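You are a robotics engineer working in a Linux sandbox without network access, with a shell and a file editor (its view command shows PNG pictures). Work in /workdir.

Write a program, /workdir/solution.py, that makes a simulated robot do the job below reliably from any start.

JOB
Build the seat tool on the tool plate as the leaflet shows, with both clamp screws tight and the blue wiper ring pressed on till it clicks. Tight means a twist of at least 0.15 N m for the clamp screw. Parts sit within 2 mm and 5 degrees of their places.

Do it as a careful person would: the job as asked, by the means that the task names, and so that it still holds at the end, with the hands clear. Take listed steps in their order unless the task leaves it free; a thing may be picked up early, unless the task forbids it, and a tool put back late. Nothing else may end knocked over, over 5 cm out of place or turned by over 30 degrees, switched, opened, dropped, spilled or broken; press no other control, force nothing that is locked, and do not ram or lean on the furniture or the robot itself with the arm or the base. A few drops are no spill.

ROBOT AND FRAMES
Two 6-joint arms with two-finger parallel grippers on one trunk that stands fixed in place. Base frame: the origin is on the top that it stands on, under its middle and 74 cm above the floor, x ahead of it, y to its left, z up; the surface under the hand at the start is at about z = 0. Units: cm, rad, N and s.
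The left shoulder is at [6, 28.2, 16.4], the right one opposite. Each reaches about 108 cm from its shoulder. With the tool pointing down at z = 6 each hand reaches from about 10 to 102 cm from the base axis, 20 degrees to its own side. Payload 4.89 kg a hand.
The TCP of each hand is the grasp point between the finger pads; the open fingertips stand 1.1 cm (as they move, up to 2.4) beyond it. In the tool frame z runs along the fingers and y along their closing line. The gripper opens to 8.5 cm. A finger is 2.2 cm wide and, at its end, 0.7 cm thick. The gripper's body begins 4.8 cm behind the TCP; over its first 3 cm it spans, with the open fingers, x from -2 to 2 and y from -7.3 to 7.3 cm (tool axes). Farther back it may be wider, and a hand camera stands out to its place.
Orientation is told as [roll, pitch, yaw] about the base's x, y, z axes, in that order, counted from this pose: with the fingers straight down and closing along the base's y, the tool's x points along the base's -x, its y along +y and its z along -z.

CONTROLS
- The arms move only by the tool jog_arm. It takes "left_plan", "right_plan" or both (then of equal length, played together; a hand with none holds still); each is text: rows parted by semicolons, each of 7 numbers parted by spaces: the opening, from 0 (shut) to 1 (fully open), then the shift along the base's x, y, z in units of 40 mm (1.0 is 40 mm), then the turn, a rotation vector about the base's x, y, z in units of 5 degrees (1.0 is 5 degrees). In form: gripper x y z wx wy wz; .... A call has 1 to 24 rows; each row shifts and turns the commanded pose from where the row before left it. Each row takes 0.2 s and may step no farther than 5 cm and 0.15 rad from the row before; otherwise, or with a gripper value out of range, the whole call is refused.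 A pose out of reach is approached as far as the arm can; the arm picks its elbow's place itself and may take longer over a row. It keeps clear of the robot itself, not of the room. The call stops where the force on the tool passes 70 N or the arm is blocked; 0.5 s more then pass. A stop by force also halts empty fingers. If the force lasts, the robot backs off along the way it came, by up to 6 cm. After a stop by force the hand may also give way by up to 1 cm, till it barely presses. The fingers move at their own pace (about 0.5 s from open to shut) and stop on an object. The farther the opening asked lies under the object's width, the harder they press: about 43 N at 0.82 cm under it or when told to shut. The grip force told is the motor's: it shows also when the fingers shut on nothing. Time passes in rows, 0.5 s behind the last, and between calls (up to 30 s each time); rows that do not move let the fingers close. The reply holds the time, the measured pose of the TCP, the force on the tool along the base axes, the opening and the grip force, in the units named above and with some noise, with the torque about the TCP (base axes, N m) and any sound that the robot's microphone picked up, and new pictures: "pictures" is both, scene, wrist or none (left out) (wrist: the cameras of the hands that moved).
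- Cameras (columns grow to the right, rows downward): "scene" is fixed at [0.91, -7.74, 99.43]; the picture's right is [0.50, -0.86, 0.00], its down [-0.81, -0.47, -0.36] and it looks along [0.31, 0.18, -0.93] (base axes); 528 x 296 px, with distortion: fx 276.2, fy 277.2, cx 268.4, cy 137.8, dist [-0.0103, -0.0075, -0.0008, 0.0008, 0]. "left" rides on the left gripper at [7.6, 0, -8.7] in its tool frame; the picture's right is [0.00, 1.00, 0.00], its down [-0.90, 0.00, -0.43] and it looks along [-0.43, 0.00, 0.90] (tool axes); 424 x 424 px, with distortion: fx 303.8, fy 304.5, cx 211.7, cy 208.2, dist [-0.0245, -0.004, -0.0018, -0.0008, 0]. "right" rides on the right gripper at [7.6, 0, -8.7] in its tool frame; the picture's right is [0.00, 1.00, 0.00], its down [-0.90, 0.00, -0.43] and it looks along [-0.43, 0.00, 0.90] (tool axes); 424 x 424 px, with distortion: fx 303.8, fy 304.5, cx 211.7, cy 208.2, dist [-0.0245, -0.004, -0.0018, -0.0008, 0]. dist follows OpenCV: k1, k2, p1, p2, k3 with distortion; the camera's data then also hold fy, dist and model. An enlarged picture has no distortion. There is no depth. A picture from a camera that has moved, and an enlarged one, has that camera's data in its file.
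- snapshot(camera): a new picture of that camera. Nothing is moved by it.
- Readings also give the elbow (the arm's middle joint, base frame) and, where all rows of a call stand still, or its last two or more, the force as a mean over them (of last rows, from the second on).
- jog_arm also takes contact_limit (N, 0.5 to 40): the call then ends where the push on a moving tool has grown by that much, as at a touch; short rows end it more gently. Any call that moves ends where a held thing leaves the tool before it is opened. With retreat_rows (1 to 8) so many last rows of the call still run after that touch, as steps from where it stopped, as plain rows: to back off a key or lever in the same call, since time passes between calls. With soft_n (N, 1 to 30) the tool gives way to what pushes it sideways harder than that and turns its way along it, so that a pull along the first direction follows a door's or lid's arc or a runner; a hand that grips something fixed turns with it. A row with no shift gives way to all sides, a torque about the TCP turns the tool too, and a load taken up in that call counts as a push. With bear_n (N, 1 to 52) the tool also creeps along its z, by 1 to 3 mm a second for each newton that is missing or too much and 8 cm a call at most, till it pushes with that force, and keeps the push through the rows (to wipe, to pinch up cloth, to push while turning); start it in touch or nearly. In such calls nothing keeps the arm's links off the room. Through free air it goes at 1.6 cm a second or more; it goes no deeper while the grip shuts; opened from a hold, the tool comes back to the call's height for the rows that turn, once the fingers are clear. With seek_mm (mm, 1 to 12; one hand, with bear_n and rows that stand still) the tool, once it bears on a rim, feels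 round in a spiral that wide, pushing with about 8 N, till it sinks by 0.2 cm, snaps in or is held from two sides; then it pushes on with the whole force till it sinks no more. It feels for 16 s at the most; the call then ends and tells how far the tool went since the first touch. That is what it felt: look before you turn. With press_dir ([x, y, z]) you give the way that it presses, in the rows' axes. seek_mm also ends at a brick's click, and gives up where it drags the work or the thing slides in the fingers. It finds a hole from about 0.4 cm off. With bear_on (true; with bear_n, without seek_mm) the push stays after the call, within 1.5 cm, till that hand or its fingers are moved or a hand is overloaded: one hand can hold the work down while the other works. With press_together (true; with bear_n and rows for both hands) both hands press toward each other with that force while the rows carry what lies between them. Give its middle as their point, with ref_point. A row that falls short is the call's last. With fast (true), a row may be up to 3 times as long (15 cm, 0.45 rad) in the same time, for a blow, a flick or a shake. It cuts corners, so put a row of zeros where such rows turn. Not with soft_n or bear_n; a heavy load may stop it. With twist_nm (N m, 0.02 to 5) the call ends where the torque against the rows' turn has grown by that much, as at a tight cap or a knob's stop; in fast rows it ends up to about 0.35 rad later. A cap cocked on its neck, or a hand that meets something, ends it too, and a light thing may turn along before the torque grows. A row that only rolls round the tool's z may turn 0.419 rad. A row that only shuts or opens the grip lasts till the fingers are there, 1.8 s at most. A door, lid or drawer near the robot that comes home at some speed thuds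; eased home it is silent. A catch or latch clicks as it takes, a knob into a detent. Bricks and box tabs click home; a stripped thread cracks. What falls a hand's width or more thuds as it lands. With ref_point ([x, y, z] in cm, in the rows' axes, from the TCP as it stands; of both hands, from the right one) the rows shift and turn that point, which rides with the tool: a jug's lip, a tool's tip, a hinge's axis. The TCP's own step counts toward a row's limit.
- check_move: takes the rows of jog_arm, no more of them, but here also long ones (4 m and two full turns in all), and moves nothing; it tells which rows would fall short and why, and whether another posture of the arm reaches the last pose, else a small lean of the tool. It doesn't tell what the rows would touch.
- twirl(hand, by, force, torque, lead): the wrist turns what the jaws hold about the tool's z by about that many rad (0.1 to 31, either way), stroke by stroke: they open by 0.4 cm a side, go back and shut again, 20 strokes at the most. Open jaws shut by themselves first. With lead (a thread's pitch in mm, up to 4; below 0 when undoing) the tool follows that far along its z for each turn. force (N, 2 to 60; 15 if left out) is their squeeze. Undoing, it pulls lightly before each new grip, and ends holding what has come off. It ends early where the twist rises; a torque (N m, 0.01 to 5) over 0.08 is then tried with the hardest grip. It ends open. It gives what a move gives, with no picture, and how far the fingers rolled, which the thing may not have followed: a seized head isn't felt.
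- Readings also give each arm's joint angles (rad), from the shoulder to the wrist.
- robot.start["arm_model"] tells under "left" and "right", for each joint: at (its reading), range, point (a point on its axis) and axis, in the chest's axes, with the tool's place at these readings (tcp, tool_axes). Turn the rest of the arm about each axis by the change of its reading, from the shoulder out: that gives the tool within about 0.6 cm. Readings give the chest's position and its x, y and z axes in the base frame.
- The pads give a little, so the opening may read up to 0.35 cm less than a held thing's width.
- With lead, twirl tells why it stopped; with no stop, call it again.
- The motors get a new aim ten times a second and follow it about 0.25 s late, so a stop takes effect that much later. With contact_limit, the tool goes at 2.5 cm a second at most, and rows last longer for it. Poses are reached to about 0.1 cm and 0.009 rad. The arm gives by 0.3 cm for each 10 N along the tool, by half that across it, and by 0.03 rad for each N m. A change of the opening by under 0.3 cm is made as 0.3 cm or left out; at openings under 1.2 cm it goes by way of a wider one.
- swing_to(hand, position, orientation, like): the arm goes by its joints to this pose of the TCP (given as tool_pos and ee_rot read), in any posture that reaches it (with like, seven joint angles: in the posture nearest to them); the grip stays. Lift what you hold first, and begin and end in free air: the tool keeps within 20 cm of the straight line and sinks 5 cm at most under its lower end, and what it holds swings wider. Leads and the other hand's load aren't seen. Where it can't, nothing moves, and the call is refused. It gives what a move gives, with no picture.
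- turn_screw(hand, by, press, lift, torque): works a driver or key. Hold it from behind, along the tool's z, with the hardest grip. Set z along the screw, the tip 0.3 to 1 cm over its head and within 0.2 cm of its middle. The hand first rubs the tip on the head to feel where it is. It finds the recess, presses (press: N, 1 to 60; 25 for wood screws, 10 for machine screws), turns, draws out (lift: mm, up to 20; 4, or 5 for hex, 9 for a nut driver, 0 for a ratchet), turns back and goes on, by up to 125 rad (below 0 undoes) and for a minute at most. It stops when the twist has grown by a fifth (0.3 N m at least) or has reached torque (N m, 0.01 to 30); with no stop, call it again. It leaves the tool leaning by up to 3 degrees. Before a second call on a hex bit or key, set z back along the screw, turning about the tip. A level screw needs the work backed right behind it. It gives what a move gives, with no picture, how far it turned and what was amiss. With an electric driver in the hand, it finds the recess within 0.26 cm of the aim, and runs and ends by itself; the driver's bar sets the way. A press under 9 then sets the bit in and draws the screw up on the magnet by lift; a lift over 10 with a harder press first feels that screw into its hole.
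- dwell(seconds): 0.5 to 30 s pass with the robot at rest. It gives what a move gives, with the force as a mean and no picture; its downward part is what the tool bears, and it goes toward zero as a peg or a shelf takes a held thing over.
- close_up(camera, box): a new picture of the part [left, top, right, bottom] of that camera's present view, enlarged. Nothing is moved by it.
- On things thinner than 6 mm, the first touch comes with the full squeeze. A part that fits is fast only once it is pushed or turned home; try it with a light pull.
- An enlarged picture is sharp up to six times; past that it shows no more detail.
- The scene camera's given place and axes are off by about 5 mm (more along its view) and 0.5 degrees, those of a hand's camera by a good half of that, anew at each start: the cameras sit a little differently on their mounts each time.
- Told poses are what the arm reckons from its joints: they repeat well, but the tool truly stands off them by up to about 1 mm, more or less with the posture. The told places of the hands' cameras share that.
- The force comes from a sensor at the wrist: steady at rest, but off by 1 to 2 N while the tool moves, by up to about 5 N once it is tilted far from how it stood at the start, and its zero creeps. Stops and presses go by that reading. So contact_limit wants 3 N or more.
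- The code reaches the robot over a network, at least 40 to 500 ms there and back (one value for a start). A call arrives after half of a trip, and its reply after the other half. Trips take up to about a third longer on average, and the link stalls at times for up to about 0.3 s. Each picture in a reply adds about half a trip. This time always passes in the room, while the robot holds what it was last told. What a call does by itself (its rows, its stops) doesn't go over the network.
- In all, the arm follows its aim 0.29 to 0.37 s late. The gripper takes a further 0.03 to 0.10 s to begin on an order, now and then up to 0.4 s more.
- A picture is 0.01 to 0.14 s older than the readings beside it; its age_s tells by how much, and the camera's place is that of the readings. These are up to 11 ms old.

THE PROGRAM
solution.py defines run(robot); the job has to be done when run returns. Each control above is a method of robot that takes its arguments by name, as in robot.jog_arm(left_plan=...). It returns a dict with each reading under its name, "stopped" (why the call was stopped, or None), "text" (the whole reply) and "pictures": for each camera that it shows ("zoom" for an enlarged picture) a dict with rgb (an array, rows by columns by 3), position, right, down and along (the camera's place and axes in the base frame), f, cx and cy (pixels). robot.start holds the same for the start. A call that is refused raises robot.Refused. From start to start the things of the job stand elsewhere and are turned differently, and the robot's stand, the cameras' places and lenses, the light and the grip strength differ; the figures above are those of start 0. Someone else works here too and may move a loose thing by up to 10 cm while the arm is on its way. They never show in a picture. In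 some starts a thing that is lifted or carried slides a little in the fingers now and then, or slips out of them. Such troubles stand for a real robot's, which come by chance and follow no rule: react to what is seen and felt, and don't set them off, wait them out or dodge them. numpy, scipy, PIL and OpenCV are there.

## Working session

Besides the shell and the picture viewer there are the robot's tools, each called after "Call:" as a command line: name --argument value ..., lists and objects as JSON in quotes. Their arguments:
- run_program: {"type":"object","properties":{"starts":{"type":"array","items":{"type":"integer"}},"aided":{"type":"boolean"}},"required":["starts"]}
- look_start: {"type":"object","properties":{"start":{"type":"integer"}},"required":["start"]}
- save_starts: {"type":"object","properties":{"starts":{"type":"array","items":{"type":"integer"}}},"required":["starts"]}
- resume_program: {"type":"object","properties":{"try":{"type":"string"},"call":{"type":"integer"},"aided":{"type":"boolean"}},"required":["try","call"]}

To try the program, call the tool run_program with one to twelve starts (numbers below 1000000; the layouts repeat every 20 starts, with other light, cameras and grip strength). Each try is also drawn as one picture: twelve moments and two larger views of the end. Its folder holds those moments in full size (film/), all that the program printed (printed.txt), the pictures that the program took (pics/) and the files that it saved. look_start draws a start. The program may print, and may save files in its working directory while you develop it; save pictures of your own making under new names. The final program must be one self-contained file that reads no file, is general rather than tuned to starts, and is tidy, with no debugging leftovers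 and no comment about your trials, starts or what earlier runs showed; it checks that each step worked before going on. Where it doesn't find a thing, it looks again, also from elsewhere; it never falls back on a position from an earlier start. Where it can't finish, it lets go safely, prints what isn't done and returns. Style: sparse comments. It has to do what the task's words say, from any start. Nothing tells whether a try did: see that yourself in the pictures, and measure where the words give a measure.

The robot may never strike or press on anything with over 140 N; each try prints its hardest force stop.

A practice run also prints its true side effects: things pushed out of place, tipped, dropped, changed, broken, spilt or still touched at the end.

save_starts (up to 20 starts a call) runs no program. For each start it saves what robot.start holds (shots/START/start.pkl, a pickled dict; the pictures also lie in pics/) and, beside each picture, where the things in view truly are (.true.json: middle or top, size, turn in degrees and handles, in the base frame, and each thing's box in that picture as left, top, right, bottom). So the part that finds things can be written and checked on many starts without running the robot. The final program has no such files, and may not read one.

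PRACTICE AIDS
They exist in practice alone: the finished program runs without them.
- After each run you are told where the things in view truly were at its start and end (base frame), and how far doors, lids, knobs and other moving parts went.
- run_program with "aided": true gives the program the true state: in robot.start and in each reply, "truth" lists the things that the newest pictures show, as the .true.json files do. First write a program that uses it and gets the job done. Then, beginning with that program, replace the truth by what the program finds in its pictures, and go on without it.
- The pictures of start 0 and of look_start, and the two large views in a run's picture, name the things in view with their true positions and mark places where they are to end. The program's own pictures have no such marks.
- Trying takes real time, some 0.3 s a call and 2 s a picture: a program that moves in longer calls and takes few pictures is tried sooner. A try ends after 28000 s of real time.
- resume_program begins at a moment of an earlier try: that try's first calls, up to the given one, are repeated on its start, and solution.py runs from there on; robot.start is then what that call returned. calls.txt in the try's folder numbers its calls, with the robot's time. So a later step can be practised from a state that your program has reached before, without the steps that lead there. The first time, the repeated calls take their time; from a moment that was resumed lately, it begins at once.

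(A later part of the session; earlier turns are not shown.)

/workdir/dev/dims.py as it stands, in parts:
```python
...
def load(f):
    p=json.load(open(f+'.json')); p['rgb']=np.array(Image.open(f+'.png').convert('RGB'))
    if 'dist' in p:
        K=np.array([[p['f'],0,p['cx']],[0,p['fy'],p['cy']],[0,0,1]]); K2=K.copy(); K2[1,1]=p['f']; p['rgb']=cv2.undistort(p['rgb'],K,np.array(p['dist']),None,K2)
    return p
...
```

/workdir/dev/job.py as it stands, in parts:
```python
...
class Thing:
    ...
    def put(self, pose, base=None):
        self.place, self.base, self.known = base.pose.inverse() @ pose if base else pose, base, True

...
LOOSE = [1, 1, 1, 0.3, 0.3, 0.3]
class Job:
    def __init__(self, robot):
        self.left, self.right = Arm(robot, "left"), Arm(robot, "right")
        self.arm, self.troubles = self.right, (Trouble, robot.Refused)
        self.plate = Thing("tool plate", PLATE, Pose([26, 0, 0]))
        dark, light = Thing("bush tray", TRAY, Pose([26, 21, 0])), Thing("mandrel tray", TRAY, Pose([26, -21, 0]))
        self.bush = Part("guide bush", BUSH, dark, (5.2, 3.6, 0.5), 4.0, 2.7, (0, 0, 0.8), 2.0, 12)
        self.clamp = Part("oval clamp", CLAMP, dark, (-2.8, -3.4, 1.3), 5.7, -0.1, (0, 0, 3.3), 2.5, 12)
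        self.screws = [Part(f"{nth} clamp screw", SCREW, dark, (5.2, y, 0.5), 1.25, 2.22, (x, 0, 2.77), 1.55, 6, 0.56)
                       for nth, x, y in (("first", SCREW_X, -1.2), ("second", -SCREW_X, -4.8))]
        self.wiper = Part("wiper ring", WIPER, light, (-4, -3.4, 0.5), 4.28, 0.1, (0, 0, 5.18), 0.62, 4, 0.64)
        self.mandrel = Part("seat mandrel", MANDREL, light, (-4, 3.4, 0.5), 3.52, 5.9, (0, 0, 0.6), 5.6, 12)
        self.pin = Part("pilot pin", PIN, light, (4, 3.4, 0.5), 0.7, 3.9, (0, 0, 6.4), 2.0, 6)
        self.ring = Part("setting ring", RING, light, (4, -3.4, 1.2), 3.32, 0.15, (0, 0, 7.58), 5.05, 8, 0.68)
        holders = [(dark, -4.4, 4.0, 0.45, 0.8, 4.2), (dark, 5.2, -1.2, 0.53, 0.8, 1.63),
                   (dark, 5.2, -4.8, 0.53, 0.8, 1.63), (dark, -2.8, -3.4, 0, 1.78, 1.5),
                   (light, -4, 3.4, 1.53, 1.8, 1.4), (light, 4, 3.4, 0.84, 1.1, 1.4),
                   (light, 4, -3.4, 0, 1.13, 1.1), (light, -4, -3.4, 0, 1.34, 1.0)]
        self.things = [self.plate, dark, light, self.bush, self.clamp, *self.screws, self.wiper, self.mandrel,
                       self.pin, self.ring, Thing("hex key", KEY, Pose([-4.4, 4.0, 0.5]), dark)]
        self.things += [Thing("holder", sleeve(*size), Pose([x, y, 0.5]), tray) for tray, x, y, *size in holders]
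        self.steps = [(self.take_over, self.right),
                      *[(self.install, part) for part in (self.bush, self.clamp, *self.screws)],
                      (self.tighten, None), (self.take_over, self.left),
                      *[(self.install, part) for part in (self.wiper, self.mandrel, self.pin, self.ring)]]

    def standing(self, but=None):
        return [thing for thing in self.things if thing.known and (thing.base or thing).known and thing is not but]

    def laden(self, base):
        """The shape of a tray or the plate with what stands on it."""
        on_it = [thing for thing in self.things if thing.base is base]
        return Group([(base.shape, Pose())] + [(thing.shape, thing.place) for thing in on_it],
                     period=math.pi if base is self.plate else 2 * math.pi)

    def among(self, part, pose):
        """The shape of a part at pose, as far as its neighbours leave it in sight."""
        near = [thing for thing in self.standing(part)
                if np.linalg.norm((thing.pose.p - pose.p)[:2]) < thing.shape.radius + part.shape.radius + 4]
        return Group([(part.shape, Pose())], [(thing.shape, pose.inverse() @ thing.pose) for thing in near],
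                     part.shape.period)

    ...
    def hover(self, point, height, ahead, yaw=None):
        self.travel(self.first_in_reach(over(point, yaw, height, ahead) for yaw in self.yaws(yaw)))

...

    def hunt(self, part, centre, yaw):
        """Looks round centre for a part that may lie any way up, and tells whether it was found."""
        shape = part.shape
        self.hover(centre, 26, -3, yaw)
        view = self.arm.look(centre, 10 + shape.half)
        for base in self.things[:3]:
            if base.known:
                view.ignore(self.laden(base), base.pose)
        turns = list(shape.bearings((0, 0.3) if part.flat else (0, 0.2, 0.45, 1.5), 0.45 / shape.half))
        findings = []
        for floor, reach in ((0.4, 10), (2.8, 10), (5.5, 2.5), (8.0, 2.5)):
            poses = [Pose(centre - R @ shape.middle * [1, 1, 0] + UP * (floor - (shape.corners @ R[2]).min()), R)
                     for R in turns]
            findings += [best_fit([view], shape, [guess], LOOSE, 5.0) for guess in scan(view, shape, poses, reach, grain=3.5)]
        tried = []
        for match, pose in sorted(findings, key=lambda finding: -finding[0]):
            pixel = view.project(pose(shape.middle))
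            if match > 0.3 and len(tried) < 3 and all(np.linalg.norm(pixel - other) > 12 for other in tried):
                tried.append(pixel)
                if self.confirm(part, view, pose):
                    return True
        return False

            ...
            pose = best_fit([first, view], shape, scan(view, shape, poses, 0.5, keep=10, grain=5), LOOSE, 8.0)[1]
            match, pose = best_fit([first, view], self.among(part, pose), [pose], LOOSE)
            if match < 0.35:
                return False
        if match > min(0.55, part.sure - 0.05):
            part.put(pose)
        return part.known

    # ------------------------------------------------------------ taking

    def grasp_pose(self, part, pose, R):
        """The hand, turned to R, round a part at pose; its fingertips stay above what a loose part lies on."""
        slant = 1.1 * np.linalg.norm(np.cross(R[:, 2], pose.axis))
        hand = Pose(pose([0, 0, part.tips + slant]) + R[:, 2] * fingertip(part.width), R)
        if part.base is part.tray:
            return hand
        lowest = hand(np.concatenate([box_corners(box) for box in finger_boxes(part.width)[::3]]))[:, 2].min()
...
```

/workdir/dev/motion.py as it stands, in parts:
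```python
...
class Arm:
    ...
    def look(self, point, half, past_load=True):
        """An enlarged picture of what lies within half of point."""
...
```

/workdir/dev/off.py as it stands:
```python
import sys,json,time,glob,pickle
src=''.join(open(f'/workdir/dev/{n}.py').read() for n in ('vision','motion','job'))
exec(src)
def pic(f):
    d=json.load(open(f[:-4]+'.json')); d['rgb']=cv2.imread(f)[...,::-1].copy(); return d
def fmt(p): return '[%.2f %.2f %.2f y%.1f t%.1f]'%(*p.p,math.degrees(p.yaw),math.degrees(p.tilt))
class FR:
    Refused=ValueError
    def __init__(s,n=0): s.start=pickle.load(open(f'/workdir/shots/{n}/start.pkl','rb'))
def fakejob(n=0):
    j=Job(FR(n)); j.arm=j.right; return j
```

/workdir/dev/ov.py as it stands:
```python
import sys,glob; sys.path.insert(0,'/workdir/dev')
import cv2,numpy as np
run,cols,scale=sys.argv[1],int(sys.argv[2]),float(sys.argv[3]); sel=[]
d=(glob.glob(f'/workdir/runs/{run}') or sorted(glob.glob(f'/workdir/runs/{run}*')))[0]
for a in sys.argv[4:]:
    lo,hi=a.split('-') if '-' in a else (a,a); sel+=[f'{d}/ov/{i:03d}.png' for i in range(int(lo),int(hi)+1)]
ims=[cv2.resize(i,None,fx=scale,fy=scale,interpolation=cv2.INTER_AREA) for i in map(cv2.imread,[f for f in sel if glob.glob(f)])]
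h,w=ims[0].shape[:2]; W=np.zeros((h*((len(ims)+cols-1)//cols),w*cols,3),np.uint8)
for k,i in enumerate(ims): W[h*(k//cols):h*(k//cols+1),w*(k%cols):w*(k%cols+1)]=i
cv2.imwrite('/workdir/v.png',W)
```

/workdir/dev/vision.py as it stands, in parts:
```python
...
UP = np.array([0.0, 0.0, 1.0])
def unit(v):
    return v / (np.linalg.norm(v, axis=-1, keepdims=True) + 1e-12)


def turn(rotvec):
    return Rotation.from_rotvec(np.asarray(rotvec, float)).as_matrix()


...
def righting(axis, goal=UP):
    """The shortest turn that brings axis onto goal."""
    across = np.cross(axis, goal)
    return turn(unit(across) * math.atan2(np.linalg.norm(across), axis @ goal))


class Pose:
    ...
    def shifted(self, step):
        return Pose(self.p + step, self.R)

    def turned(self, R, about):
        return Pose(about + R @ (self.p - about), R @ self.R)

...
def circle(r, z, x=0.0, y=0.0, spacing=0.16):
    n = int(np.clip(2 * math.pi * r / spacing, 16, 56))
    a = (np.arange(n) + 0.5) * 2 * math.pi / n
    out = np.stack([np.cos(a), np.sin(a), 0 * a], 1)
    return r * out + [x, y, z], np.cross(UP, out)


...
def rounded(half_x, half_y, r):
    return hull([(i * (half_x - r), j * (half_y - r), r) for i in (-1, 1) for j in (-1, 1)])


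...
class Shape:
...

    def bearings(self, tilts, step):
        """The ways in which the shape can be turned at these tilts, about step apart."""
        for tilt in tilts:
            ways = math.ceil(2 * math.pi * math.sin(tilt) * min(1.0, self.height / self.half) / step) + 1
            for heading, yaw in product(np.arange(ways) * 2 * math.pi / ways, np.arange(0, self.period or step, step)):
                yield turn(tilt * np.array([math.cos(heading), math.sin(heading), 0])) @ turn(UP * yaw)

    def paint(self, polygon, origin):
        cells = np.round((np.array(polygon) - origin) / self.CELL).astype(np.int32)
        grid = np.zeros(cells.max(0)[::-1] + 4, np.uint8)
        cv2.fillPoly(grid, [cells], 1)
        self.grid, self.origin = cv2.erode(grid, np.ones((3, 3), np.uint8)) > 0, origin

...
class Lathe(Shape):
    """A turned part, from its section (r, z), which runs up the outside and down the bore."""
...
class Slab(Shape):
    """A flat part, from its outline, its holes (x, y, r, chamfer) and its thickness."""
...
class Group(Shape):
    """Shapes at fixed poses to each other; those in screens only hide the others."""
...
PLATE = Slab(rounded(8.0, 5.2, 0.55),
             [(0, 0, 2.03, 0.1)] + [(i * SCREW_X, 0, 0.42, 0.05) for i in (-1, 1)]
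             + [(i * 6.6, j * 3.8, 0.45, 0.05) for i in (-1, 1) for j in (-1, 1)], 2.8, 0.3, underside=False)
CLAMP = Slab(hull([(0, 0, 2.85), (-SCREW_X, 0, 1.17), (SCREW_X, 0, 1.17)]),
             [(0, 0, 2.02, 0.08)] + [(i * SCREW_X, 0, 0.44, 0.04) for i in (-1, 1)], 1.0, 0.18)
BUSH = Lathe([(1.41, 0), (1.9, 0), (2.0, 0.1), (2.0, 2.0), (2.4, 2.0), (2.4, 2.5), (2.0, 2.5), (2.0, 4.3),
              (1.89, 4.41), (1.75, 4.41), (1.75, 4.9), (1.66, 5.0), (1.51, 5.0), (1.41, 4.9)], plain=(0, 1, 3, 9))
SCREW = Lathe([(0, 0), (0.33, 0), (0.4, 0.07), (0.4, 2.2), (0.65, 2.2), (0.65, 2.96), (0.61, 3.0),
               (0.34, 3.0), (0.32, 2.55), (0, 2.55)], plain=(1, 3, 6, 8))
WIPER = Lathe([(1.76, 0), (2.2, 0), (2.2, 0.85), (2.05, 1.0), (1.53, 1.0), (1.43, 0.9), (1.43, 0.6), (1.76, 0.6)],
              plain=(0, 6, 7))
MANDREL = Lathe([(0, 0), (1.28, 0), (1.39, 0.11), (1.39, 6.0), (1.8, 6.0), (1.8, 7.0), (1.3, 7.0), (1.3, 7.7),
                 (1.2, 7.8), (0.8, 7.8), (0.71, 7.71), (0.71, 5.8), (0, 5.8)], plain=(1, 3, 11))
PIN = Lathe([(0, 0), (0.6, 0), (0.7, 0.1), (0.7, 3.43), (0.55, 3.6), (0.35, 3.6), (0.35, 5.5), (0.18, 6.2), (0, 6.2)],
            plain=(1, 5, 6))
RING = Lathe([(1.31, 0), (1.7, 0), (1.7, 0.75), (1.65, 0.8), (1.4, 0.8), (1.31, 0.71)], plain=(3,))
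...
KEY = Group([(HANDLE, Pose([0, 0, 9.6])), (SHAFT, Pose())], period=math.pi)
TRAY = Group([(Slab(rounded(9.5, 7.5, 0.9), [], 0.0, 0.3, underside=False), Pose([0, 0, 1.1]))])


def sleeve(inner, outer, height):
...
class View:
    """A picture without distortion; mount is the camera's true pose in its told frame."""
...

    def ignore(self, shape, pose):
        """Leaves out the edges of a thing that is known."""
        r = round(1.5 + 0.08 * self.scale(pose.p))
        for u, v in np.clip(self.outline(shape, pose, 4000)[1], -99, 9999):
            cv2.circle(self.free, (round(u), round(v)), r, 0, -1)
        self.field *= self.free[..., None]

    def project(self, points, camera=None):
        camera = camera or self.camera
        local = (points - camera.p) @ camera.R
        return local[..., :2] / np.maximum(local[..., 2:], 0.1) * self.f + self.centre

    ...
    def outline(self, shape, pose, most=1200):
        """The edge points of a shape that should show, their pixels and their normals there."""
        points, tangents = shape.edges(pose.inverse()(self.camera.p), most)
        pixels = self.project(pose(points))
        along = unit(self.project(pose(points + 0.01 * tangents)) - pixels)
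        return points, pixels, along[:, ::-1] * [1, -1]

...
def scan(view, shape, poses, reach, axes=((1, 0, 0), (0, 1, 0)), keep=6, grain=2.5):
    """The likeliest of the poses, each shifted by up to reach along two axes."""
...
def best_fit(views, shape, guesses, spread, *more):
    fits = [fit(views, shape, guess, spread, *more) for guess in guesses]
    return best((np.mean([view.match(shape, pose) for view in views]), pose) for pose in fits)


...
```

```bash
cd /workdir; sed -n '/drop #50/,/#109/p' runs/028_start3/log.txt | grep -v "hunt m 0.3" | cut -c1-130 | head -50; grep "T#.*bush \[" runs/028_start3/log.txt
```

```text
>> drop #50 guide bush 0.30 True
  !! #50 insert the guide bush is not in the fingers
#51 t84 install guide bush
#51 t84 take guide bush
#52 t86 hunt guide bush [26.96 17.83  0.  ] 1.50
    ov18 confirm m 0.23 [24.11 14.93 4.96 y-6.0 t97.7] true-est [ 1.21  0.24 -2.32] tilt 103
    ov19 confirm m 0.22 [24.08 14.93 4.81 y0.0 t97.7] true-est [ 1.24  0.23 -2.18] tilt 103
    confirm -> False
    ov20 confirm m 0.24 [30.49 14.81 5.88 y-4.3 t100.3] true-est [-0.23  0.43 -3.13] tilt 103
    ov21 confirm m 0.24 [30.47 14.84 5.79 y-4.2 t99.3] true-est [-0.2   0.42 -3.08] tilt 103
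    confirm -> False
#61 t101 hunt guide bush [26.96 17.83  0.  ] 0.20
    ov25 hunt m 0.40 [26.10 15.43 6.51 y1.5 t82.1] true-est [ 1.77 -2.7  -4.56] tilt 103
    ov26 confirm m 0.21 [27.04 15.22 4.00 y10.4 t72.4] true-est [ 0.74 -2.41 -2.45] tilt 103
    ov27 confirm m 0.21 [27.02 15.21 4.04 y9.3 t72.5] true-est [ 0.75 -2.4  -2.49] tilt 103
    confirm -> False
    ov28 confirm m 0.21 [26.24 15.12 4.65 y4.5 t91.5] true-est [ 1.54 -2.42 -2.28] tilt 103
    ov29 confirm m 0.20 [26.23 15.13 4.66 y7.9 t90.9] true-est [ 1.53 -2.42 -2.32] tilt 103
    confirm -> False
    ov30 confirm m 0.41 [27.92 13.27 1.80 y-15.0 t77.0] true-est [-0.06 -0.5  -0.06] tilt 103
    ov31 confirm m 0.41 [27.93 13.26 1.80 y-12.9 t77.2] true-est [-0.06 -0.5  -0.06] tilt 103
    ov32 confirm m 0.39 [27.94 12.79 1.68 y-11.2 t76.9] true-est [-0.07 -0.02  0.05] tilt 103
    ov33 confirm m 0.39 [27.94 12.79 1.68 y-10.8 t76.9] true-est [-0.07 -0.02  0.05] tilt 103
    confirm -> False
#76 t130 hunt guide bush [18.96 25.83  0.  ] 2.40
#79 t136 hunt guide bush [18.96  9.83  0.  ] 1.50
    ov35 confirm m 0.47 [27.95 13.24 1.87 y12.7 t77.2] true-est [-0.08 -0.48 -0.12] tilt 103
    ov36 confirm m 0.47 [27.95 13.24 1.87 y14.6 t77.2] true-est [-0.08 -0.48 -0.12] tilt 103
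    ov37 confirm m 0.38 [27.94 13.26 1.83 y20.1 t77.1] true-est [-0.07 -0.5  -0.09] tilt 103
    ov38 confirm m 0.38 [27.94 13.26 1.83 y16.5 t77.1] true-est [-0.08 -0.49 -0.09] tilt 103
    confirm -> False
#88 t158 hunt guide bush [34.96  9.83  0.  ] 1.50
    ov39 hunt m 0.55 [27.87 13.48 1.49 y-1.9 t77.5] true-est [-0.02 -0.72  0.27] tilt 103
    ov40 confirm m 0.44 [27.94 13.23 1.91 y-4.7 t77.3] true-est [-0.07 -0.47 -0.16] tilt 103
    ov41 confirm m 0.44 [27.94 13.24 1.92 y0.8 t77.2] true-est [-0.07 -0.47 -0.17] tilt 103
    ov42 confirm m 0.43 [27.94 12.75 1.76 y-3.4 t77.3] true-est [-0.07  0.01 -0.01] tilt 103
    ov43 confirm m 0.42 [27.94 12.75 1.76 y-1.0 t77.3] true-est [-0.07  0.01 -0.01] tilt 103
    confirm -> False
#97 t176 hunt guide bush [34.96 25.83  0.  ] 1.50
    ov52 confirm m 0.16 [37.67 23.35 12.99 y12.9 t100.5] true-est [ -7.42  -8.1  -10.23] tilt 103
    ov53 confirm m 0.16 [37.68 23.36 12.95 y11.6 t100.4] true-est [ -7.43  -8.1  -10.2 ] tilt 103
    confirm -> False
    ov54 confirm m 0.15 [37.29 27.32 7.52 y-0.6 t79.8] true-est [ -7.03 -12.04  -5.67] tilt 103
    ov55 confirm m 0.15 [37.30 27.33 7.53 y-0.4 t80.0] true-est [ -7.04 -12.04  -5.66] tilt 103
    confirm -> False
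    ov56 confirm m 0.18 [37.11 25.63 5.60 y10.8 t84.9] true-est [ -6.82 -10.46  -3.52] tilt 103
    ov57 confirm m 0.17 [37.18 25.66 5.72 y9.0 t87.7] true-est [ -6.88 -10.45  -3.53] tilt 103
    confirm -> False
  !! #109 find the guide bush is not to be seen
        T#1 bronze guide bush [28.3 25.3  3. ] turn -88.00 tilt 0
        T#44 bronze guide bush [28.2 25.3  5.4] turn -88.00 tilt 1
        T#46 bronze guide bush [27.7 20.7  7.4] turn -88.00 tilt 1
        T#47 bronze guide bush [27.7 20.7  6.8] turn -88.00 tilt 1
        T#48 bronze guide bush [27.8 15.2  2.3] turn 88.00 tilt 103
```

```bash
cd /workdir; python dev/ov.py 028_start3 3 0.7 17 25 39 31 33 43; python -c "
import cv2; print(cv2.imread('runs/028_start3/ov/039.png').shape)"; ls runs/028_start3/pics | sed -n 1,30p | tr '\n' ' '
```

```text
(424, 424, 3)
000_left.json 000_left.png 000_right.json 000_right.png 000_scene.json 000_scene.png 016_zoom.json 016_zoom.png 020_zoom.json 020_zoom.png 024_zoom.json 024_zoom.png 027_zoom.json 027_zoom.png 031_zoom.json 031_zoom.png 036_zoom.json 036_zoom.png 040_zoom.json 040_zoom.png 045_zoom.json 045_zoom.png 069_zoom.json 069_zoom.png 073_zoom.json 073_zoom.png 077_zoom.json 077_zoom.png 081_zoom.json 081_zoom.png 
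```

View /workdir/v.png

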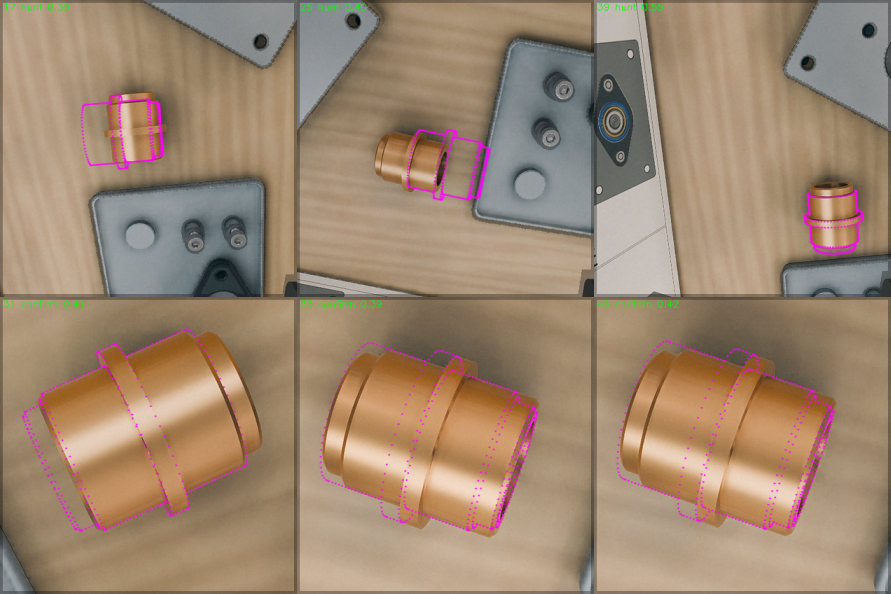

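```bash
cd /workdir; echo S1; grep -E "T#.*screw|>>|!!|confirm ->|set_down|grasp " runs/028_start1/log.txt | sed -n '1,200p' | awk '!(/confirm -> False/)' | cut -c1-110 | head -40; sed -n '/#186 insert/,/#275 find/p' runs/028_start1/log.txt | grep -E "confirm m" | awk 'NR%2==0' | cut -c1-120 | head -20;  grep -B2 "#669 confirm" runs/028_start1/log.txt | cut -c1-420; echo S2; sed -n '/drop #118/,/#157 take/p' runs/028_start2/log.txt | grep -v "hunt m" | cut -c1-170
```

```text
S1
        T#13 clamp screw [23.5 22.6  2. ] turn -87.00 tilt 0
        T#13 clamp screw [19.9 22.4  2. ] turn -87.00 tilt 0
    grasp [0.00 0.00 0.00 y57.3 t0.0]
>> drop #50 guide bush 0.50 False
  !! #50 insert the guide bush is not in the fingers
    confirm -> True
    grasp [0.00 0.00 0.00 y80.2 t0.9]
    grasp [0.00 0.00 0.00 y93.5 t3.4]
>> drop #109 oval clamp 0.85 True
  !! #109 insert the oval clamp is not in the fingers
    confirm -> True
    grasp [0.00 0.00 0.00 y96.6 t20.2]
    grasp [0.00 0.00 0.00 y34.4 t0.0]
        T#181 clamp screw [23.4 22.6  4.4] turn -87.00 tilt 2
        T#183 clamp screw [23.4 20.7  7.3] turn -87.00 tilt 2
        T#183 clamp screw [19.9 22.4  2. ] turn -87.00 tilt 0
        T#184 clamp screw [23.7 18.7  1.4] turn -160.00 tilt 100
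>> drop #186 first clamp screw 0.30 True
  !! #186 insert the first clamp screw is not in the fingers
  !! #275 find the first clamp screw is not to be seen
  !! #364 find the first clamp screw is not to be seen
  !! #456 find the first clamp screw is not to be seen
  !! #530 find the first clamp screw is not to be seen
    confirm -> True
    grasp [0.00 0.00 0.00 y149.0 t7.5]
        T#563 clamp screw [19.9 22.4  4.6] turn -87.00 tilt 1
        T#566 clamp screw [15.5  8.6  8.6] turn -66.00 tilt 8
        T#567 clamp screw [15.5  8.6  8. ] turn -66.00 tilt 8
        T#571 clamp screw [21.1  7.4  8.9] turn 114.00 tilt 8
        T#573 clamp screw [21.2  7.4  6.9] turn 114.00 tilt 8
        T#575 clamp screw [21.2  7.4  5.8] turn 113.00 tilt 7
        T#578 clamp screw [21.4  7.2  4.2] turn 127.00 tilt 10
        T#591 clamp screw [23.7 18.7  1.4] turn -160.00 tilt 100
  !! #592 install the first clamp screw is not at its seat
    confirm -> True
    grasp [0.00 0.00 0.00 y154.2 t0.0]
        T#625 clamp screw [21.4  7.2  6.9] turn 123.00 tilt 10
        T#628 clamp screw [27.4  6.3  8.3] turn -42.00 tilt 10
        T#632 clamp screw [21.4  7.3  8.3] turn -41.00 tilt 2
        T#633 clamp screw [21.4  7.3  6.9] turn -41.00 tilt 1
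    ov85 confirm m 0.21 [16.93 26.10 3.56 y17.3 t102.2] true-est [  0.71 -19.36  -1.84] tilt 0
    ov87 confirm m 0.22 [22.46 19.45 9.18 y-3.1 t38.6] true-est [ 0.96  0.15 -8.95] tilt 100
    ov89 confirm m 0.30 [16.82 23.14 -1.44 y-8.0 t99.4] true-est [ 3.08 -2.22  3.69] tilt 0
    ov103 confirm m 0.28 [27.51 18.08 0.92 y3.7 t90.7] true-est [-2.31  0.71  0.49] tilt 100
    ov105 confirm m 0.27 [28.20 18.30 -0.70 y-7.6 t76.4] true-est [-12.16 -10.16   1.74] tilt 0
    ov107 confirm m 0.22 [27.02 17.90 2.20 y-2.3 t73.2] true-est [-10.96  -9.73  -1.24] tilt 0
    ov112 confirm m 0.38 [22.90 20.02 -1.21 y-4.9 t12.1] true-est [ 0.61 -1.07  1.14] tilt 100
    ov114 confirm m 0.23 [23.43 19.28 -1.78 y-4.8 t6.2] true-est [ 0.39 -0.69  1.69] tilt 100
    ov119 confirm m 0.23 [3.99 2.12 -1.12 y0.2 t21.3] true-est [13.08  5.74  1.13] tilt 0
    ov121 confirm m 0.36 [17.40 19.91 -1.32 y17.5 t95.0] true-est [2.64 1.   3.45] tilt 0
    ov123 confirm m 0.32 [17.60 19.56 -0.52 y0.8 t102.5] true-est [ -0.07 -12.82   2.24] tilt 0
    ov125 confirm m 0.36 [17.05 19.49 1.46 y-0.6 t87.2] true-est [2.93 1.41 0.47] tilt 0
    ov127 confirm m 0.36 [17.16 19.21 0.91 y-6.4 t93.6] true-est [2.86 1.7  1.19] tilt 0
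    ov135 confirm m 0.32 [32.69 19.88 1.00 y6.5 t89.8] true-est [-15.14 -13.18   0.39] tilt 0
    ov137 confirm m 0.39 [32.55 20.04 0.57 y1.7 t107.3] true-est [-14.98 -13.27   1.28] tilt 0
    ov139 confirm m 0.28 [32.74 20.21 0.51 y-14.5 t103.9] true-est [-15.26 -13.46   1.25] tilt 0
    ov141 confirm m 0.44 [24.30 17.44 1.49 y-28.3 t101.5] true-est [ 0.11 -0.03  0.21] tilt 100
    ov143 confirm m 0.46 [24.34 17.41 1.59 y-38.1 t100.0] true-est [ 0.07 -0.01  0.07] tilt 100
    ov162 confirm m 0.41 [31.57 33.01 -0.29 y-9.3 t104.8] true-est [-14.03 -26.26   2.07] tilt 0
    ov164 confirm m 0.32 [30.58 33.78 -2.72 y3.0 t92.5] true-est [-13.   -27.08   4.18] tilt 0
    ov563 confirm m 0.40 [16.61 29.08 -2.20 y22.2 t92.2] true-est [  1.01 -22.38   3.65] tilt 0
      #669 t1023 [16.54, 30.25, 16.01] F [0.3, -0.1, -0.1] Mz 0.01 gap 8.47 0.1 right hand out of reach, approached as far as the arm can: row 15 (row 15: the arm would meet the other arm; short by 0.0 cm and 0.052 rad) 
  !! #669 confirm the right arm could not move as planned
S2
>> drop #118 oval clamp 0.50 True
  !! #118 insert the oval clamp is not in the fingers
#119 t182 install oval clamp
#119 t182 take oval clamp
#120 t184 hunt oval clamp [27.77  7.02  0.  ] 1.50
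    ov61 confirm m 0.79 [28.33 9.82 1.49 y90.8 t17.8] true-est [ 0.12 -0.06 -0.07] tilt 18
    ov62 confirm m 0.79 [28.33 9.82 1.49 y90.8 t17.8] true-est [ 0.12 -0.06 -0.07] tilt 18
    ov63 confirm m 0.76 [28.33 9.84 1.49 y90.8 t18.2] true-est [ 0.12 -0.08 -0.06] tilt 18
    ov64 confirm m 0.76 [28.33 9.84 1.49 y90.8 t18.2] true-est [ 0.12 -0.08 -0.06] tilt 18
    confirm -> True
    grasp [0.00 0.00 0.00 y90.7 t21.5]
    ov65 take m 0.83 [28.36 9.86 1.50 y90.7 t18.2] true-est [ 0.09 -0.1  -0.08] tilt 18
      #134 t219 contact_limit=8 [29.21, 10.08, 4.36] F [-0.4, 0.1, 3.1] Mz 0.0 gap 6.64 0.0 stopped in row 4 (right hand): touch 
  !! #134 take something is in the way of the oval clamp
#135 t224 install oval clamp
#135 t224 take oval clamp
#136 t226 hunt oval clamp [28.36  9.86  0.  ] 1.50
    ov75 confirm m 0.77 [28.31 9.84 1.48 y90.8 t17.8] true-est [ 0.14 -0.08 -0.06] tilt 18
    ov76 confirm m 0.77 [28.31 9.84 1.48 y90.8 t17.8] true-est [ 0.14 -0.08 -0.06] tilt 18
    ov77 confirm m 0.80 [28.32 9.84 1.52 y90.7 t18.3] true-est [ 0.13 -0.08 -0.1 ] tilt 18
    ov78 confirm m 0.80 [28.32 9.84 1.52 y90.7 t18.3] true-est [ 0.13 -0.08 -0.1 ] tilt 18
    confirm -> True
    grasp [0.00 0.00 0.00 y102.1 t21.8]
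    ov79 take m 0.81 [28.38 9.84 1.51 y90.8 t18.3] true-est [ 0.07 -0.09 -0.09] tilt 18
        T#156 oval clamp [26.6 10.   2.1] turn -101.00 tilt 19
        T#156 clamp screw [27.6 10.7  2. ] turn -104.00 tilt 15
        T#156 clamp screw [23.6 10.9  2.3] turn -75.00 tilt 15
        T#156 bush tray [28.8 15.8  2.4] turn -92.00 tilt 0
        T#156 yellow hex key [32.9 20.2  6.2] turn -76.00 tilt 0
        T#157 oval clamp [27.6 10.   1.9] turn -104.00 tilt 19
        T#157 clamp screw [28.3 10.9  2. ] turn -104.00 tilt 10
        T#157 clamp screw [24.5 10.9  2. ] turn -77.00 tilt 11
        T#157 bush tray [29.4 16.   2.3] turn -90.00 tilt 0
        T#157 yellow hex key [33.4 20.4  6.2] turn -75.00 tilt 0
  !! #157 take the fingers have missed the oval clamp
```

```bash
cd /workdir; sed -n '/drop #460/,/#523 take/p' runs/028_start4/log.txt | grep -v "hunt m" | cut -c1-170; grep -B7 "#113 insert" runs/028_start4/log.txt | cut -c1-200; grep -E "T#.*screw|>>|!!|confirm ->|set_down|grasp " runs/028_start4/log.txt | sed -n '/drop #171/,/drop #460/p' | cut -c1-110 | head -30
```

```text
>> drop #460 wiper ring 0.04 False
  !! #460 lay_wiper the wiper ring is not in the fingers
#461 t729 install wiper ring
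#461 t729 take wiper ring
    ov156 find m 0.61 [23.28 -22.76 0.50 y-92.7 t0.0] true-est [-0.08 -0.04  0.6 ] tilt 17
    ov157 search m 0.63 [25.64 -27.53 -0.07 y-92.7 t0.0] 
    ov158 find m 0.62 [23.30 -22.80 0.50 y-92.7 t0.0] true-est [-0.1 -0.   0.6] tilt 17
    ov159 find m 0.49 [23.47 -22.78 0.50 y-92.7 t0.0] true-est [-0.27 -0.02  0.6 ] tilt 17
#474 t745 hunt wiper ring [ 22.93 -23.21   0.  ] -1.50
    ov176 confirm m 0.80 [23.05 -22.87 1.12 y3.6 t17.2] true-est [ 0.03 -0.02  0.01] tilt 17
    ov177 confirm m 0.79 [23.05 -22.87 1.13 y8.4 t17.6] true-est [ 0.03 -0.02 -0.  ] tilt 17
    ov178 confirm m 0.89 [23.07 -22.87 1.15 y11.0 t17.2] true-est [ 0.02 -0.03 -0.03] tilt 17
    ov179 confirm m 0.88 [23.07 -22.87 1.15 y14.2 t17.2] true-est [ 0.02 -0.03 -0.03] tilt 17
    confirm -> True
    grasp [0.00 0.00 0.00 y-27.7 t17.2]
    ov180 take m 0.83 [23.11 -22.88 1.12 y14.2 t17.2] true-est [-0.02 -0.01  0.  ] tilt 17
      #491 t772 [23.61, -22.43, 4.46] F [0.4, 0.7, 0.8] Mz -0.01 gap 3.12 0.2 stopped in row 10 (left hand): the held thing left the tool 
  !! #492 take the wiper ring is not in the fingers
#493 t778 install wiper ring
#493 t778 take wiper ring
    ov181 find m 0.63 [23.27 -22.65 0.50 y-92.7 t0.0] true-est [-0.17 -0.05  0.6 ] tilt 17
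    ov182 search m 0.61 [25.63 -27.54 -0.06 y-92.8 t0.0] 
    ov183 find m 0.64 [23.23 -22.68 0.50 y-92.8 t0.0] true-est [-0.13 -0.02  0.6 ] tilt 17
    ov184 find m 0.50 [23.40 -22.60 0.50 y-92.8 t0.0] true-est [-0.3 -0.1  0.6] tilt 17
#506 t792 hunt wiper ring [ 23.03 -22.95   0.  ] -1.50
    ov202 confirm m 0.83 [23.02 -22.78 1.10 y4.5 t16.8] true-est [-0.03 -0.01  0.02] tilt 17
    ov203 confirm m 0.82 [23.02 -22.78 1.10 y10.2 t17.0] true-est [-0.03 -0.01  0.02] tilt 17
    ov204 confirm m 0.89 [23.06 -22.79 1.17 y12.9 t16.7] true-est [-0.06 -0.01 -0.05] tilt 17
    ov205 confirm m 0.89 [23.06 -22.79 1.17 y14.4 t16.7] true-est [-0.06 -0.01 -0.05] tilt 17
    confirm -> True
    grasp [0.00 0.00 0.00 y-50.6 t16.7]
    ov206 take m 0.85 [23.08 -22.82 1.12 y14.4 t16.7] true-est [-0.08  0.01 -0.  ] tilt 17
      #522 t817 [23.55, -22.3, 4.34] F [-0.2, 0.1, 1.7] Mz 0.01 gap 3.04 0.4 stopped in row 9 (left hand): the held thing left the tool 
  !! #523 take the wiper ring is not in the fingers
    grasp [0.00 0.00 0.00 y90.1 t3.4]
    ov47 take m 0.77 [21.65 18.84 1.28 y-89.9 t0.0] true-est [-0.05 -0.04  0.02] tilt 0
        T#110 oval clamp [21.6 18.8  4.2] turn -90.00 tilt 0
#110 t168 insert oval clamp
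    seat_yaw -> 3.14
        T#112 oval clamp [21.6 18.8  1.8] turn -90.00 tilt 0
      #112 t170 [22.45, 13.02, 10.66] F [-0.4, 0.1, -0.8] Mz -0.03 gap 0.0 22.9 stopped in row 5 (right hand): the held thing left the tool 
  !! #113 insert the oval clamp is not in the fingers
>> drop #171 first clamp screw 0.50 True
  !! #171 insert the first clamp screw is not in the fingers
    confirm -> True
    grasp [0.00 0.00 0.00 y80.2 t0.1]
        T#194 clamp screw [26.3  3.5  3.9] turn -93.00 tilt 1
        T#194 clamp screw [20.2 10.8  2. ] turn -90.00 tilt 0
        T#197 clamp screw [35.2 -6.4  8.3] turn -162.00 tilt 1
        T#201 clamp screw [29.2 -7.7  8.3] turn -162.00 tilt 1
        T#201 clamp screw [20.2 10.8  2. ] turn -90.00 tilt 0
        T#202 clamp screw [29.3 -7.7  7.1] turn -162.00 tilt 1
        T#204 clamp screw [29.1 -7.7  6.1] turn -162.00 tilt 2
        T#204 clamp screw [20.2 10.8  2. ] turn -90.00 tilt 0
        T#209 clamp screw [29.2 -7.6  4.2] turn -161.00 tilt 0
    grasp [0.00 0.00 0.00 y91.7 t0.0]
        T#230 clamp screw [20.2 10.7  4.5] turn -90.00 tilt 1
        T#232 clamp screw [21.  -2.2  7.3] turn -90.00 tilt 1
        T#233 clamp screw [29.2 -7.6  4.2] turn -161.00 tilt 0
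        T#233 clamp screw [21.1 -2.3  1.5] turn -89.00 tilt 0
>> drop #235 second clamp screw 0.70 True
  !! #235 insert the second clamp screw is not in the fingers
    confirm -> True
    grasp [0.00 0.00 0.00 y103.1 t0.5]
        T#257 clamp screw [21.1 -2.3  3.9] turn -89.00 tilt 1
        T#258 clamp screw [29.2 -7.6  4.2] turn -161.00 tilt 0
        T#260 clamp screw [27.6 -7.9  8.9] turn 179.00 tilt 0
        T#261 clamp screw [27.6 -8.   8.3] turn 179.00 tilt 1
        T#262 clamp screw [29.2 -7.6  4.2] turn -161.00 tilt 0
        T#265 clamp screw [21.6 -9.2  9. ] turn 179.00 tilt 1
        T#266 clamp screw [21.7 -9.1  7. ] turn 179.00 tilt 1
        T#267 clamp screw [29.2 -7.6  4.2] turn -161.00 tilt 0
```

```bash
cd /workdir; cat >> dev/off.py <<'EOF'
def loadjob(run,call):
    st=pickle.load(open(f'/workdir/runs/{run}/st/{call}.pkl','rb')); r=FR(); r.start=st['start']; job=Job(r)
    P=lambda p: None if p is None else Pose(*p); T=lambda i: None if i is None else job.things[i]
    for t,(p,b,k) in zip(job.things,st['things']): t.place,t.base,t.known=P(p),T(b),k
    job.arm=getattr(job,st['arm'])
    for a,(m,o,l,g) in zip((job.left,job.right),st['arms']): a.mount=P(m)
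    return job
def zooms(run):
    return [(f,json.load(open(f[:-4]+'.json'))) for f in sorted(glob.glob(f'/workdir/runs/{run}/pics/*_zoom.png'),key=lambda f:int(f.split('/')[-1].split('_')[0]))]
EOF
python - <<'EOF'
exec(open('/workdir/dev/off.py').read())
for f,d in zooms('028_start1')[:90]:
    if d['position'][2]>33 : print(f.split('/')[-1][:4],np.round(d['position']),end='; ')
EOF
sed -n '/#186 insert/,/#275 find/p' runs/028_start1/log.txt | grep -E "t[0-9]+ hunt"; python dev/ov.py 028_start1 3 0.7 143 141 112 137 85 87
```

```text
016_ [ 25. -12.  45.]; 023_ [12.  7. 35.]; 035_ [25.  9. 45.]; 068_ [23.  5. 35.]; 152_ [17. -0. 35.]; 223_ [22.  7. 35.]; 236_ [13. 16. 35.]; 249_ [23. 19. 35.]; 259_ [14. -1. 35.]; 278_ [30. -1. 35.]; 298_ [30. 15. 35.]; 319_ [22.  7. 35.]; 335_ [13. 16. 35.]; 348_ [23. 19. 35.]; 360_ [14. -1. 35.]; 376_ [30. -1. 35.]; 392_ [30. 15. 35.]; #188 t297 hunt first clamp screw [22.98 17.84  0.  ] 1.50
#200 t311 hunt first clamp screw [22.98 17.84  0.  ] 0.20
#212 t329 hunt first clamp screw [14.98 25.84  0.  ] 2.40
#221 t342 hunt first clamp screw [14.98  9.84  0.  ] 1.50
#239 t372 hunt first clamp screw [30.98  9.84  0.  ] 1.50
#257 t400 hunt first clamp screw [30.98 25.84  0.  ] 1.50
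```

View /workdir/v.png

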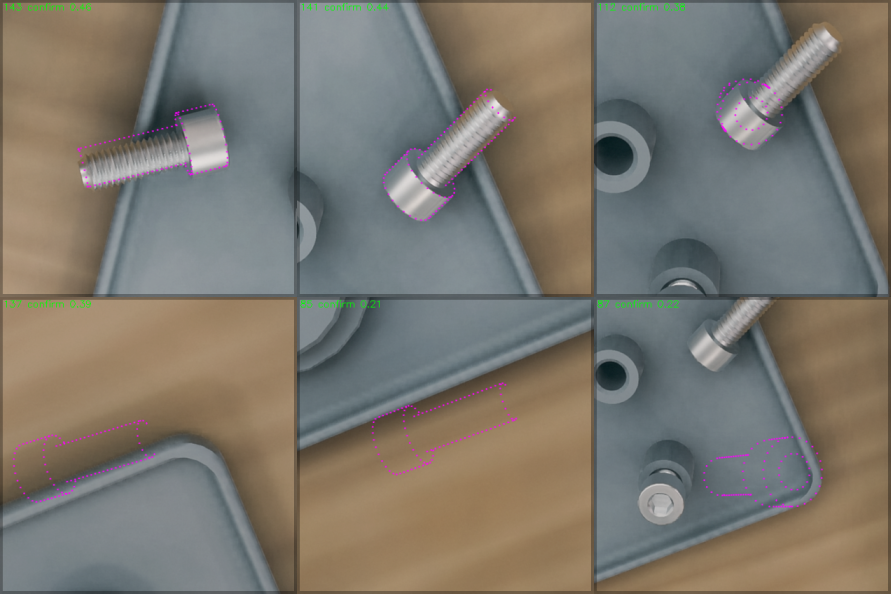

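```bash
cd /workdir; python - <<'EOF'
v=open('dev/vision.py').read()
v=v.replace('''    def ignore(self, shape, pose):
        """Leaves out the edges of a thing that is known."""
        r = round(1.5 + 0.08 * self.scale(pose.p))
        for u, v in np.clip(self.outline(shape, pose, 4000)[1], -99, 9999):
            cv2.circle(self.free, (round(u), round(v)), r, 0, -1)
''','''    def ignore(self, shape, pose, width):
        """Leaves out the edges of a thing that is known."""
        points, pixels, _ = self.outline(shape, pose, 4000)
        for (u, v), scale in zip(np.clip(pixels, -999, 9999), self.scale(pose(points))):
            cv2.circle(self.free, (round(u), round(v)), round(1 + width * np.clip(scale, 0, 200)), 0, -1)
''')
i=v.index("    def bearings"); k=v.index("    def paint(self")
v=v[:i]+'''    def bearings(self, steepest, miss):
        """Ways to turn the shape, tilted by up to steepest, such that its edges move by about miss between them."""
        step, lean = miss / self.half, 2.4 * miss / (self.height + 0.5 * self.radius)
        for tilt in np.linspace(0, steepest, math.ceil(steepest / lean) + 1):
            ways = math.ceil(2 * math.pi * math.sin(tilt) / lean) + 1
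            for heading, yaw in product(np.arange(ways) * 2 * math.pi / ways, np.arange(0, self.period or step, step)):
                yield turn(tilt * np.array([math.cos(heading), math.sin(heading), 0])) @ turn(UP * yaw)

'''+v[k:]
open('dev/vision.py','w').write(v)
j=open('dev/job.py').read()
i=j.index("    def hunt("); k=j.index("    # ------------------------------------------------------------ taking")
j=j[:i]+'''    def look_for_strays(self, point, half):
        view = self.arm.look(point, half)
        for base in self.bases:
            if base.known:
                view.ignore(self.laden(base), base.pose, 0.08)
                view.ignore(RIM if base.shape is TRAY else PLATE, base.pose, 0.25)
        return view

    def guess(self, part, view, centre):
        """Up to three poses near centre at which a part may lie, any way up."""
        shape, findings = part.shape, []
        turns = list(shape.bearings(0.5 if part.flat else 1.9, min(0.45, 0.2 * shape.half)))
        for floor, reach in ((0.4, 10), (2.8, 10), (5.5, 2.5), (8.0, 2.5)):
            poses = [Pose(centre - R @ shape.middle * [1, 1, 0] + UP * (floor - (shape.corners @ R[2]).min()), R)
                     for R in turns]
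            findings += [best_fit([view], shape, [pose], [1, 1, 0.5, 0.2, 0.2, 0.2], 5.0)
                         for pose in scan(view, shape, poses, reach, keep=20, grain=3.0)]
        poses = []
        for match, pose in sorted(findings, key=lambda finding: -finding[0]):
            pixels = view.project(np.array([other(shape.middle) for other in [pose] + poses]))
            if match > 0.3 and (np.linalg.norm(pixels[1:] - pixels[0], axis=1) > 12).all() and self.has_room(part, pose):
                poses.append(pose)
        return poses[:3]

    def has_room(self, part, pose):
        return pose(part.shape.corners)[:, 2].min() > -0.6 and not any(
            thing.shape is part.shape and np.linalg.norm(thing.pose.p[:2] - pose(part.shape.middle)[:2]) < 1.0
            for thing in self.standing(part))

    def hunt(self, part, centre, yaw):
        """Looks round centre for a part, and tells whether it was found."""
        self.hover(centre, 26, -3, yaw)
        view = self.look_for_strays(centre, 10 + part.shape.half)
        return any(self.confirm(part, view, pose) for pose in self.guess(part, view, centre))

    def confirm(self, part, view, pose):
        """Checks what one view suggests by closer ones from two sides, which also tell its depth."""
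        shape = part.shape
        for yaw in (2.8, 0.3):
            middle = pose(shape.middle)
            self.hover(middle, max(16, middle[2] + 10), 0, -yaw * self.arm.sign)
            first, view = view, self.look_for_strays(middle, 0.7 * shape.half + 3.5)
            ray = unit(middle - first.camera.p)
            turns = [turn([a, b, 0]) for a, b in product((-0.2, 0, 0.2), repeat=2)]
            if pose.tilt > 1.2:
                turns += [turn(UP * math.pi) @ R @ righting(pose.axis, pose.axis * [1, 1, -1]) for R in turns]
            poses = [pose.turned(R, middle).shifted(ray * depth) for R in turns for depth in np.arange(-2.4, 2.5, 0.6)]
            pose = best_fit([first, view], shape, scan(view, shape, poses, 0.6, keep=12, grain=5), LOOSE, 8.0)[1]
            match, pose = best_fit([first, view], self.among(part, pose), [pose], LOOSE)
            if match < 0.33 or not self.has_room(part, pose):
                return False
        if match > 0.42:
            part.put(pose)
        return part.known

'''+j[k:]
j=j.replace("        self.things = [self.plate, dark, light, self.bush,","        self.bases = [self.plate, dark, light]\n        self.things = [*self.bases, self.bush,")
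open('dev/job.py','w').write(j)
v=open('dev/vision.py').read()
v=v.replace('''Pose([0, 0, 1.1]))])
''','''Pose([0, 0, 1.1]))])
RIM = Group([(Slab(rounded(9.3, 7.3, 0.7), [], 0.0, 0.15, underside=False), Pose([0, 0, z])) for z in (0.3, 1.1)])
''')
open('dev/vision.py','w').write(v)
EOF
cat > /tmp/t.py <<'EOF'
exec(open('/workdir/dev/off.py').read())
print([len(list(s.bearings(.5 if s.height<s.radius else 1.9,min(.45,.2*s.half)))) for s in (BUSH,CLAMP,SCREW,WIPER,MANDREL,PIN,RING)])
def bench(run,call,part,true,ids):
    j=loadjob(run,call); p=part(j)
    for i in ids:
        d=pic(f'/workdir/runs/{run}/pics/{i:03d}_zoom.png')
        j.arm.look=lambda *a: View(d,j.arm.mount)
        v=j.look_for_strays(None,None)
        r=v.camera.R@np.r_[(v.size/2-v.centre)/v.f,1]; c=v.camera.p-r*v.camera.p[2]/r[2]
        t=time.time(); g=j.guess(p,v,c)
        print(i,np.round(c),'%.0fs'%(time.time()-t),[(round(v.match(p.shape,q),2),np.round(np.linalg.norm(v.project(q(p.shape.middle))-v.project(np.array(true)))),round(math.degrees(q.tilt))) for q in g],flush=True)
        I=v.rgb.copy(); I[v.free==0]//=2
        for q in g:
            for u in v.outline(p.shape,q)[1]: cv2.circle(I,tuple(int(x) for x in np.round(u*16)),8,(255,0,255),-1,cv2.LINE_AA,4)
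        ims.append(I)
ims=[]
bench('028_start1',188,lambda j:j.screws[0],(23.7,18.7,1.4),[223,236,278])
z=[int(f.split('/')[-1].split('_')[0]) for f,d in zooms('028_start3') if 33<d['position'][2]<37]; print(z[:6])
bench('028_start3',52,lambda j:j.bush,(27.8,15.2,2.3),[z[1],z[2],z[4]])
cv2.imwrite('/workdir/v.png',cv2.resize(np.vstack([np.hstack(ims[:3]),np.hstack(ims[3:])])[...,::-1],None,fx=.75,fy=.75,interpolation=cv2.INTER_AREA))
EOF
python /tmp/t.py; nproc
```

```text
[311, 684, 209, 8, 612, 356, 14]
223 [23. 18.  0.] 8s [(np.float64(0.45), np.float64(166.0), 111), (np.float64(0.41), np.float64(153.0), 111), (np.float64(0.41), np.float64(211.0), 85)]
236 [23. 18.  0.] 8s [(np.float64(0.43), np.float64(90.0), 94), (np.float64(0.42), np.float64(69.0), 7), (np.float64(0.41), np.float64(76.0), 114)]
278 [31. 10.  0.] 8s [(np.float64(0.48), np.float64(295.0), 111), (np.float64(0.47), np.float64(307.0), 110), (np.float64(0.46), np.float64(17.0), 36)]
[24, 69, 81, 99, 103, 114]
69 [27. 18.  0.] 19s [(np.float64(0.6), np.float64(2.0), 103), (np.float64(0.4), np.float64(31.0), 84), (np.float64(0.35), np.float64(184.0), 110)]
81 [27. 18.  0.] 19s [(np.float64(0.67), np.float64(1.0), 103), (np.float64(0.37), np.float64(180.0), 52), (np.float64(0.37), np.float64(23.0), 69)]
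103 [19. 10.  0.] 19s [(np.float64(0.6), np.float64(2.0), 103), (np.float64(0.38), np.float64(24.0), 72), (np.float64(0.34), np.float64(11.0), 109)]
2
```

View /workdir/v.png

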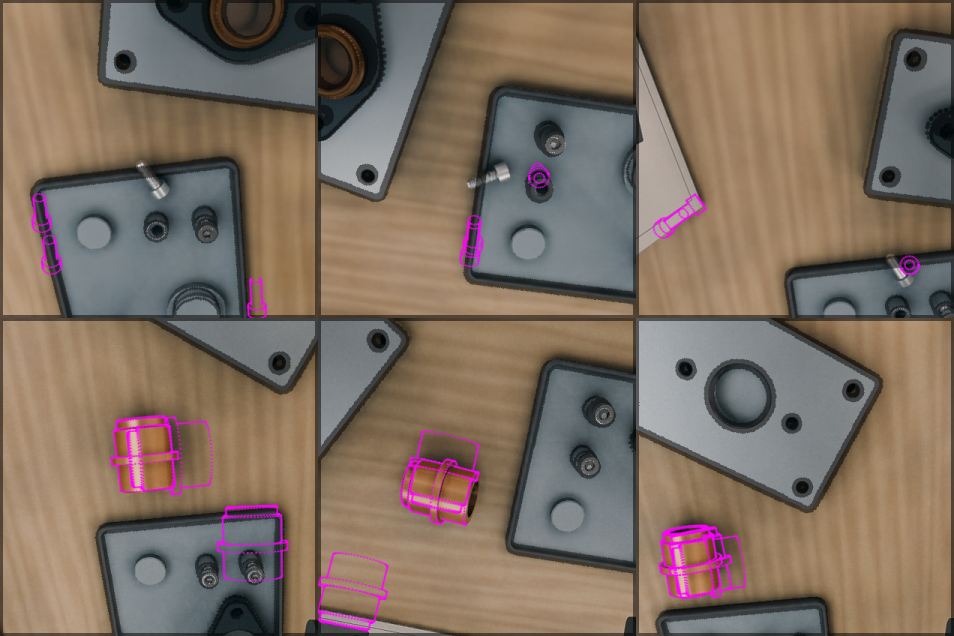

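```bash
cd /workdir; cat > /tmp/t2.py <<'EOF'
exec(open('/workdir/dev/off.py').read())
run='028_start1'; j=loadjob(run,188); p=j.screws[0]
foot=np.array([24.34,17.41,1.6]); ax=unit(np.array([23.66,18.71,1.35])-foot); T=Pose(foot,righting(UP,ax))
S2=Lathe([(0, 0), (0.3, 0), (0.37, 0.07), (0.37, 2.2), (0.65, 2.2), (0.65, 2.96), (0.61, 3.0),(0.34, 3.0), (0.32, 2.55), (0, 2.55)], plain=(1, 3, 6, 8))
ims=[]
for i in [223,236,278]:
    d=pic(f'/workdir/runs/{run}/pics/{i:03d}_zoom.png'); j.arm.look=lambda *a: View(d,j.arm.mount)
    v=j.look_for_strays(None,None)
    for s in (SCREW,S2):
        m,q=best_fit([v],s,[T],[1,1,.3,.2,.2,.2]); print(i,'faint %.1f'%v.faint,'%.2f'%m,fmt(q),len(v.outline(s,q)[0]))
    I=cv2.resize(v.rgb,None,fx=5,fy=5,interpolation=cv2.INTER_CUBIC); 
    for u in v.outline(s,q)[1]: cv2.circle(I,tuple(int(x) for x in np.round((u*5+2)*16)),12,(255,0,255),-1,cv2.LINE_AA,4)
    c=(v.project(q(s.middle))*5).astype(int); I=np.pad(I,((200,200),(200,200),(0,0))); ims.append(I[c[1]+50:c[1]+350,c[0]+50:c[0]+350])
cv2.imwrite('/workdir/v.png',np.hstack(ims)[...,::-1])
EOF
python /tmp/t2.py
```

```text
223 faint 2.9 0.38 [24.36 17.37 1.71 y2.7 t103.6] 104
223 faint 2.9 0.38 [24.29 17.35 1.69 y2.5 t103.7] 105
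236 faint 2.9 0.35 [24.37 17.46 1.43 y1.5 t96.9] 100
236 faint 2.9 0.31 [24.40 17.48 1.46 y-5.1 t97.0] 102
278 faint 2.9 0.33 [24.39 17.37 1.68 y5.4 t102.9] 106
278 faint 2.9 0.41 [24.37 17.34 1.65 y3.6 t101.8] 106
```

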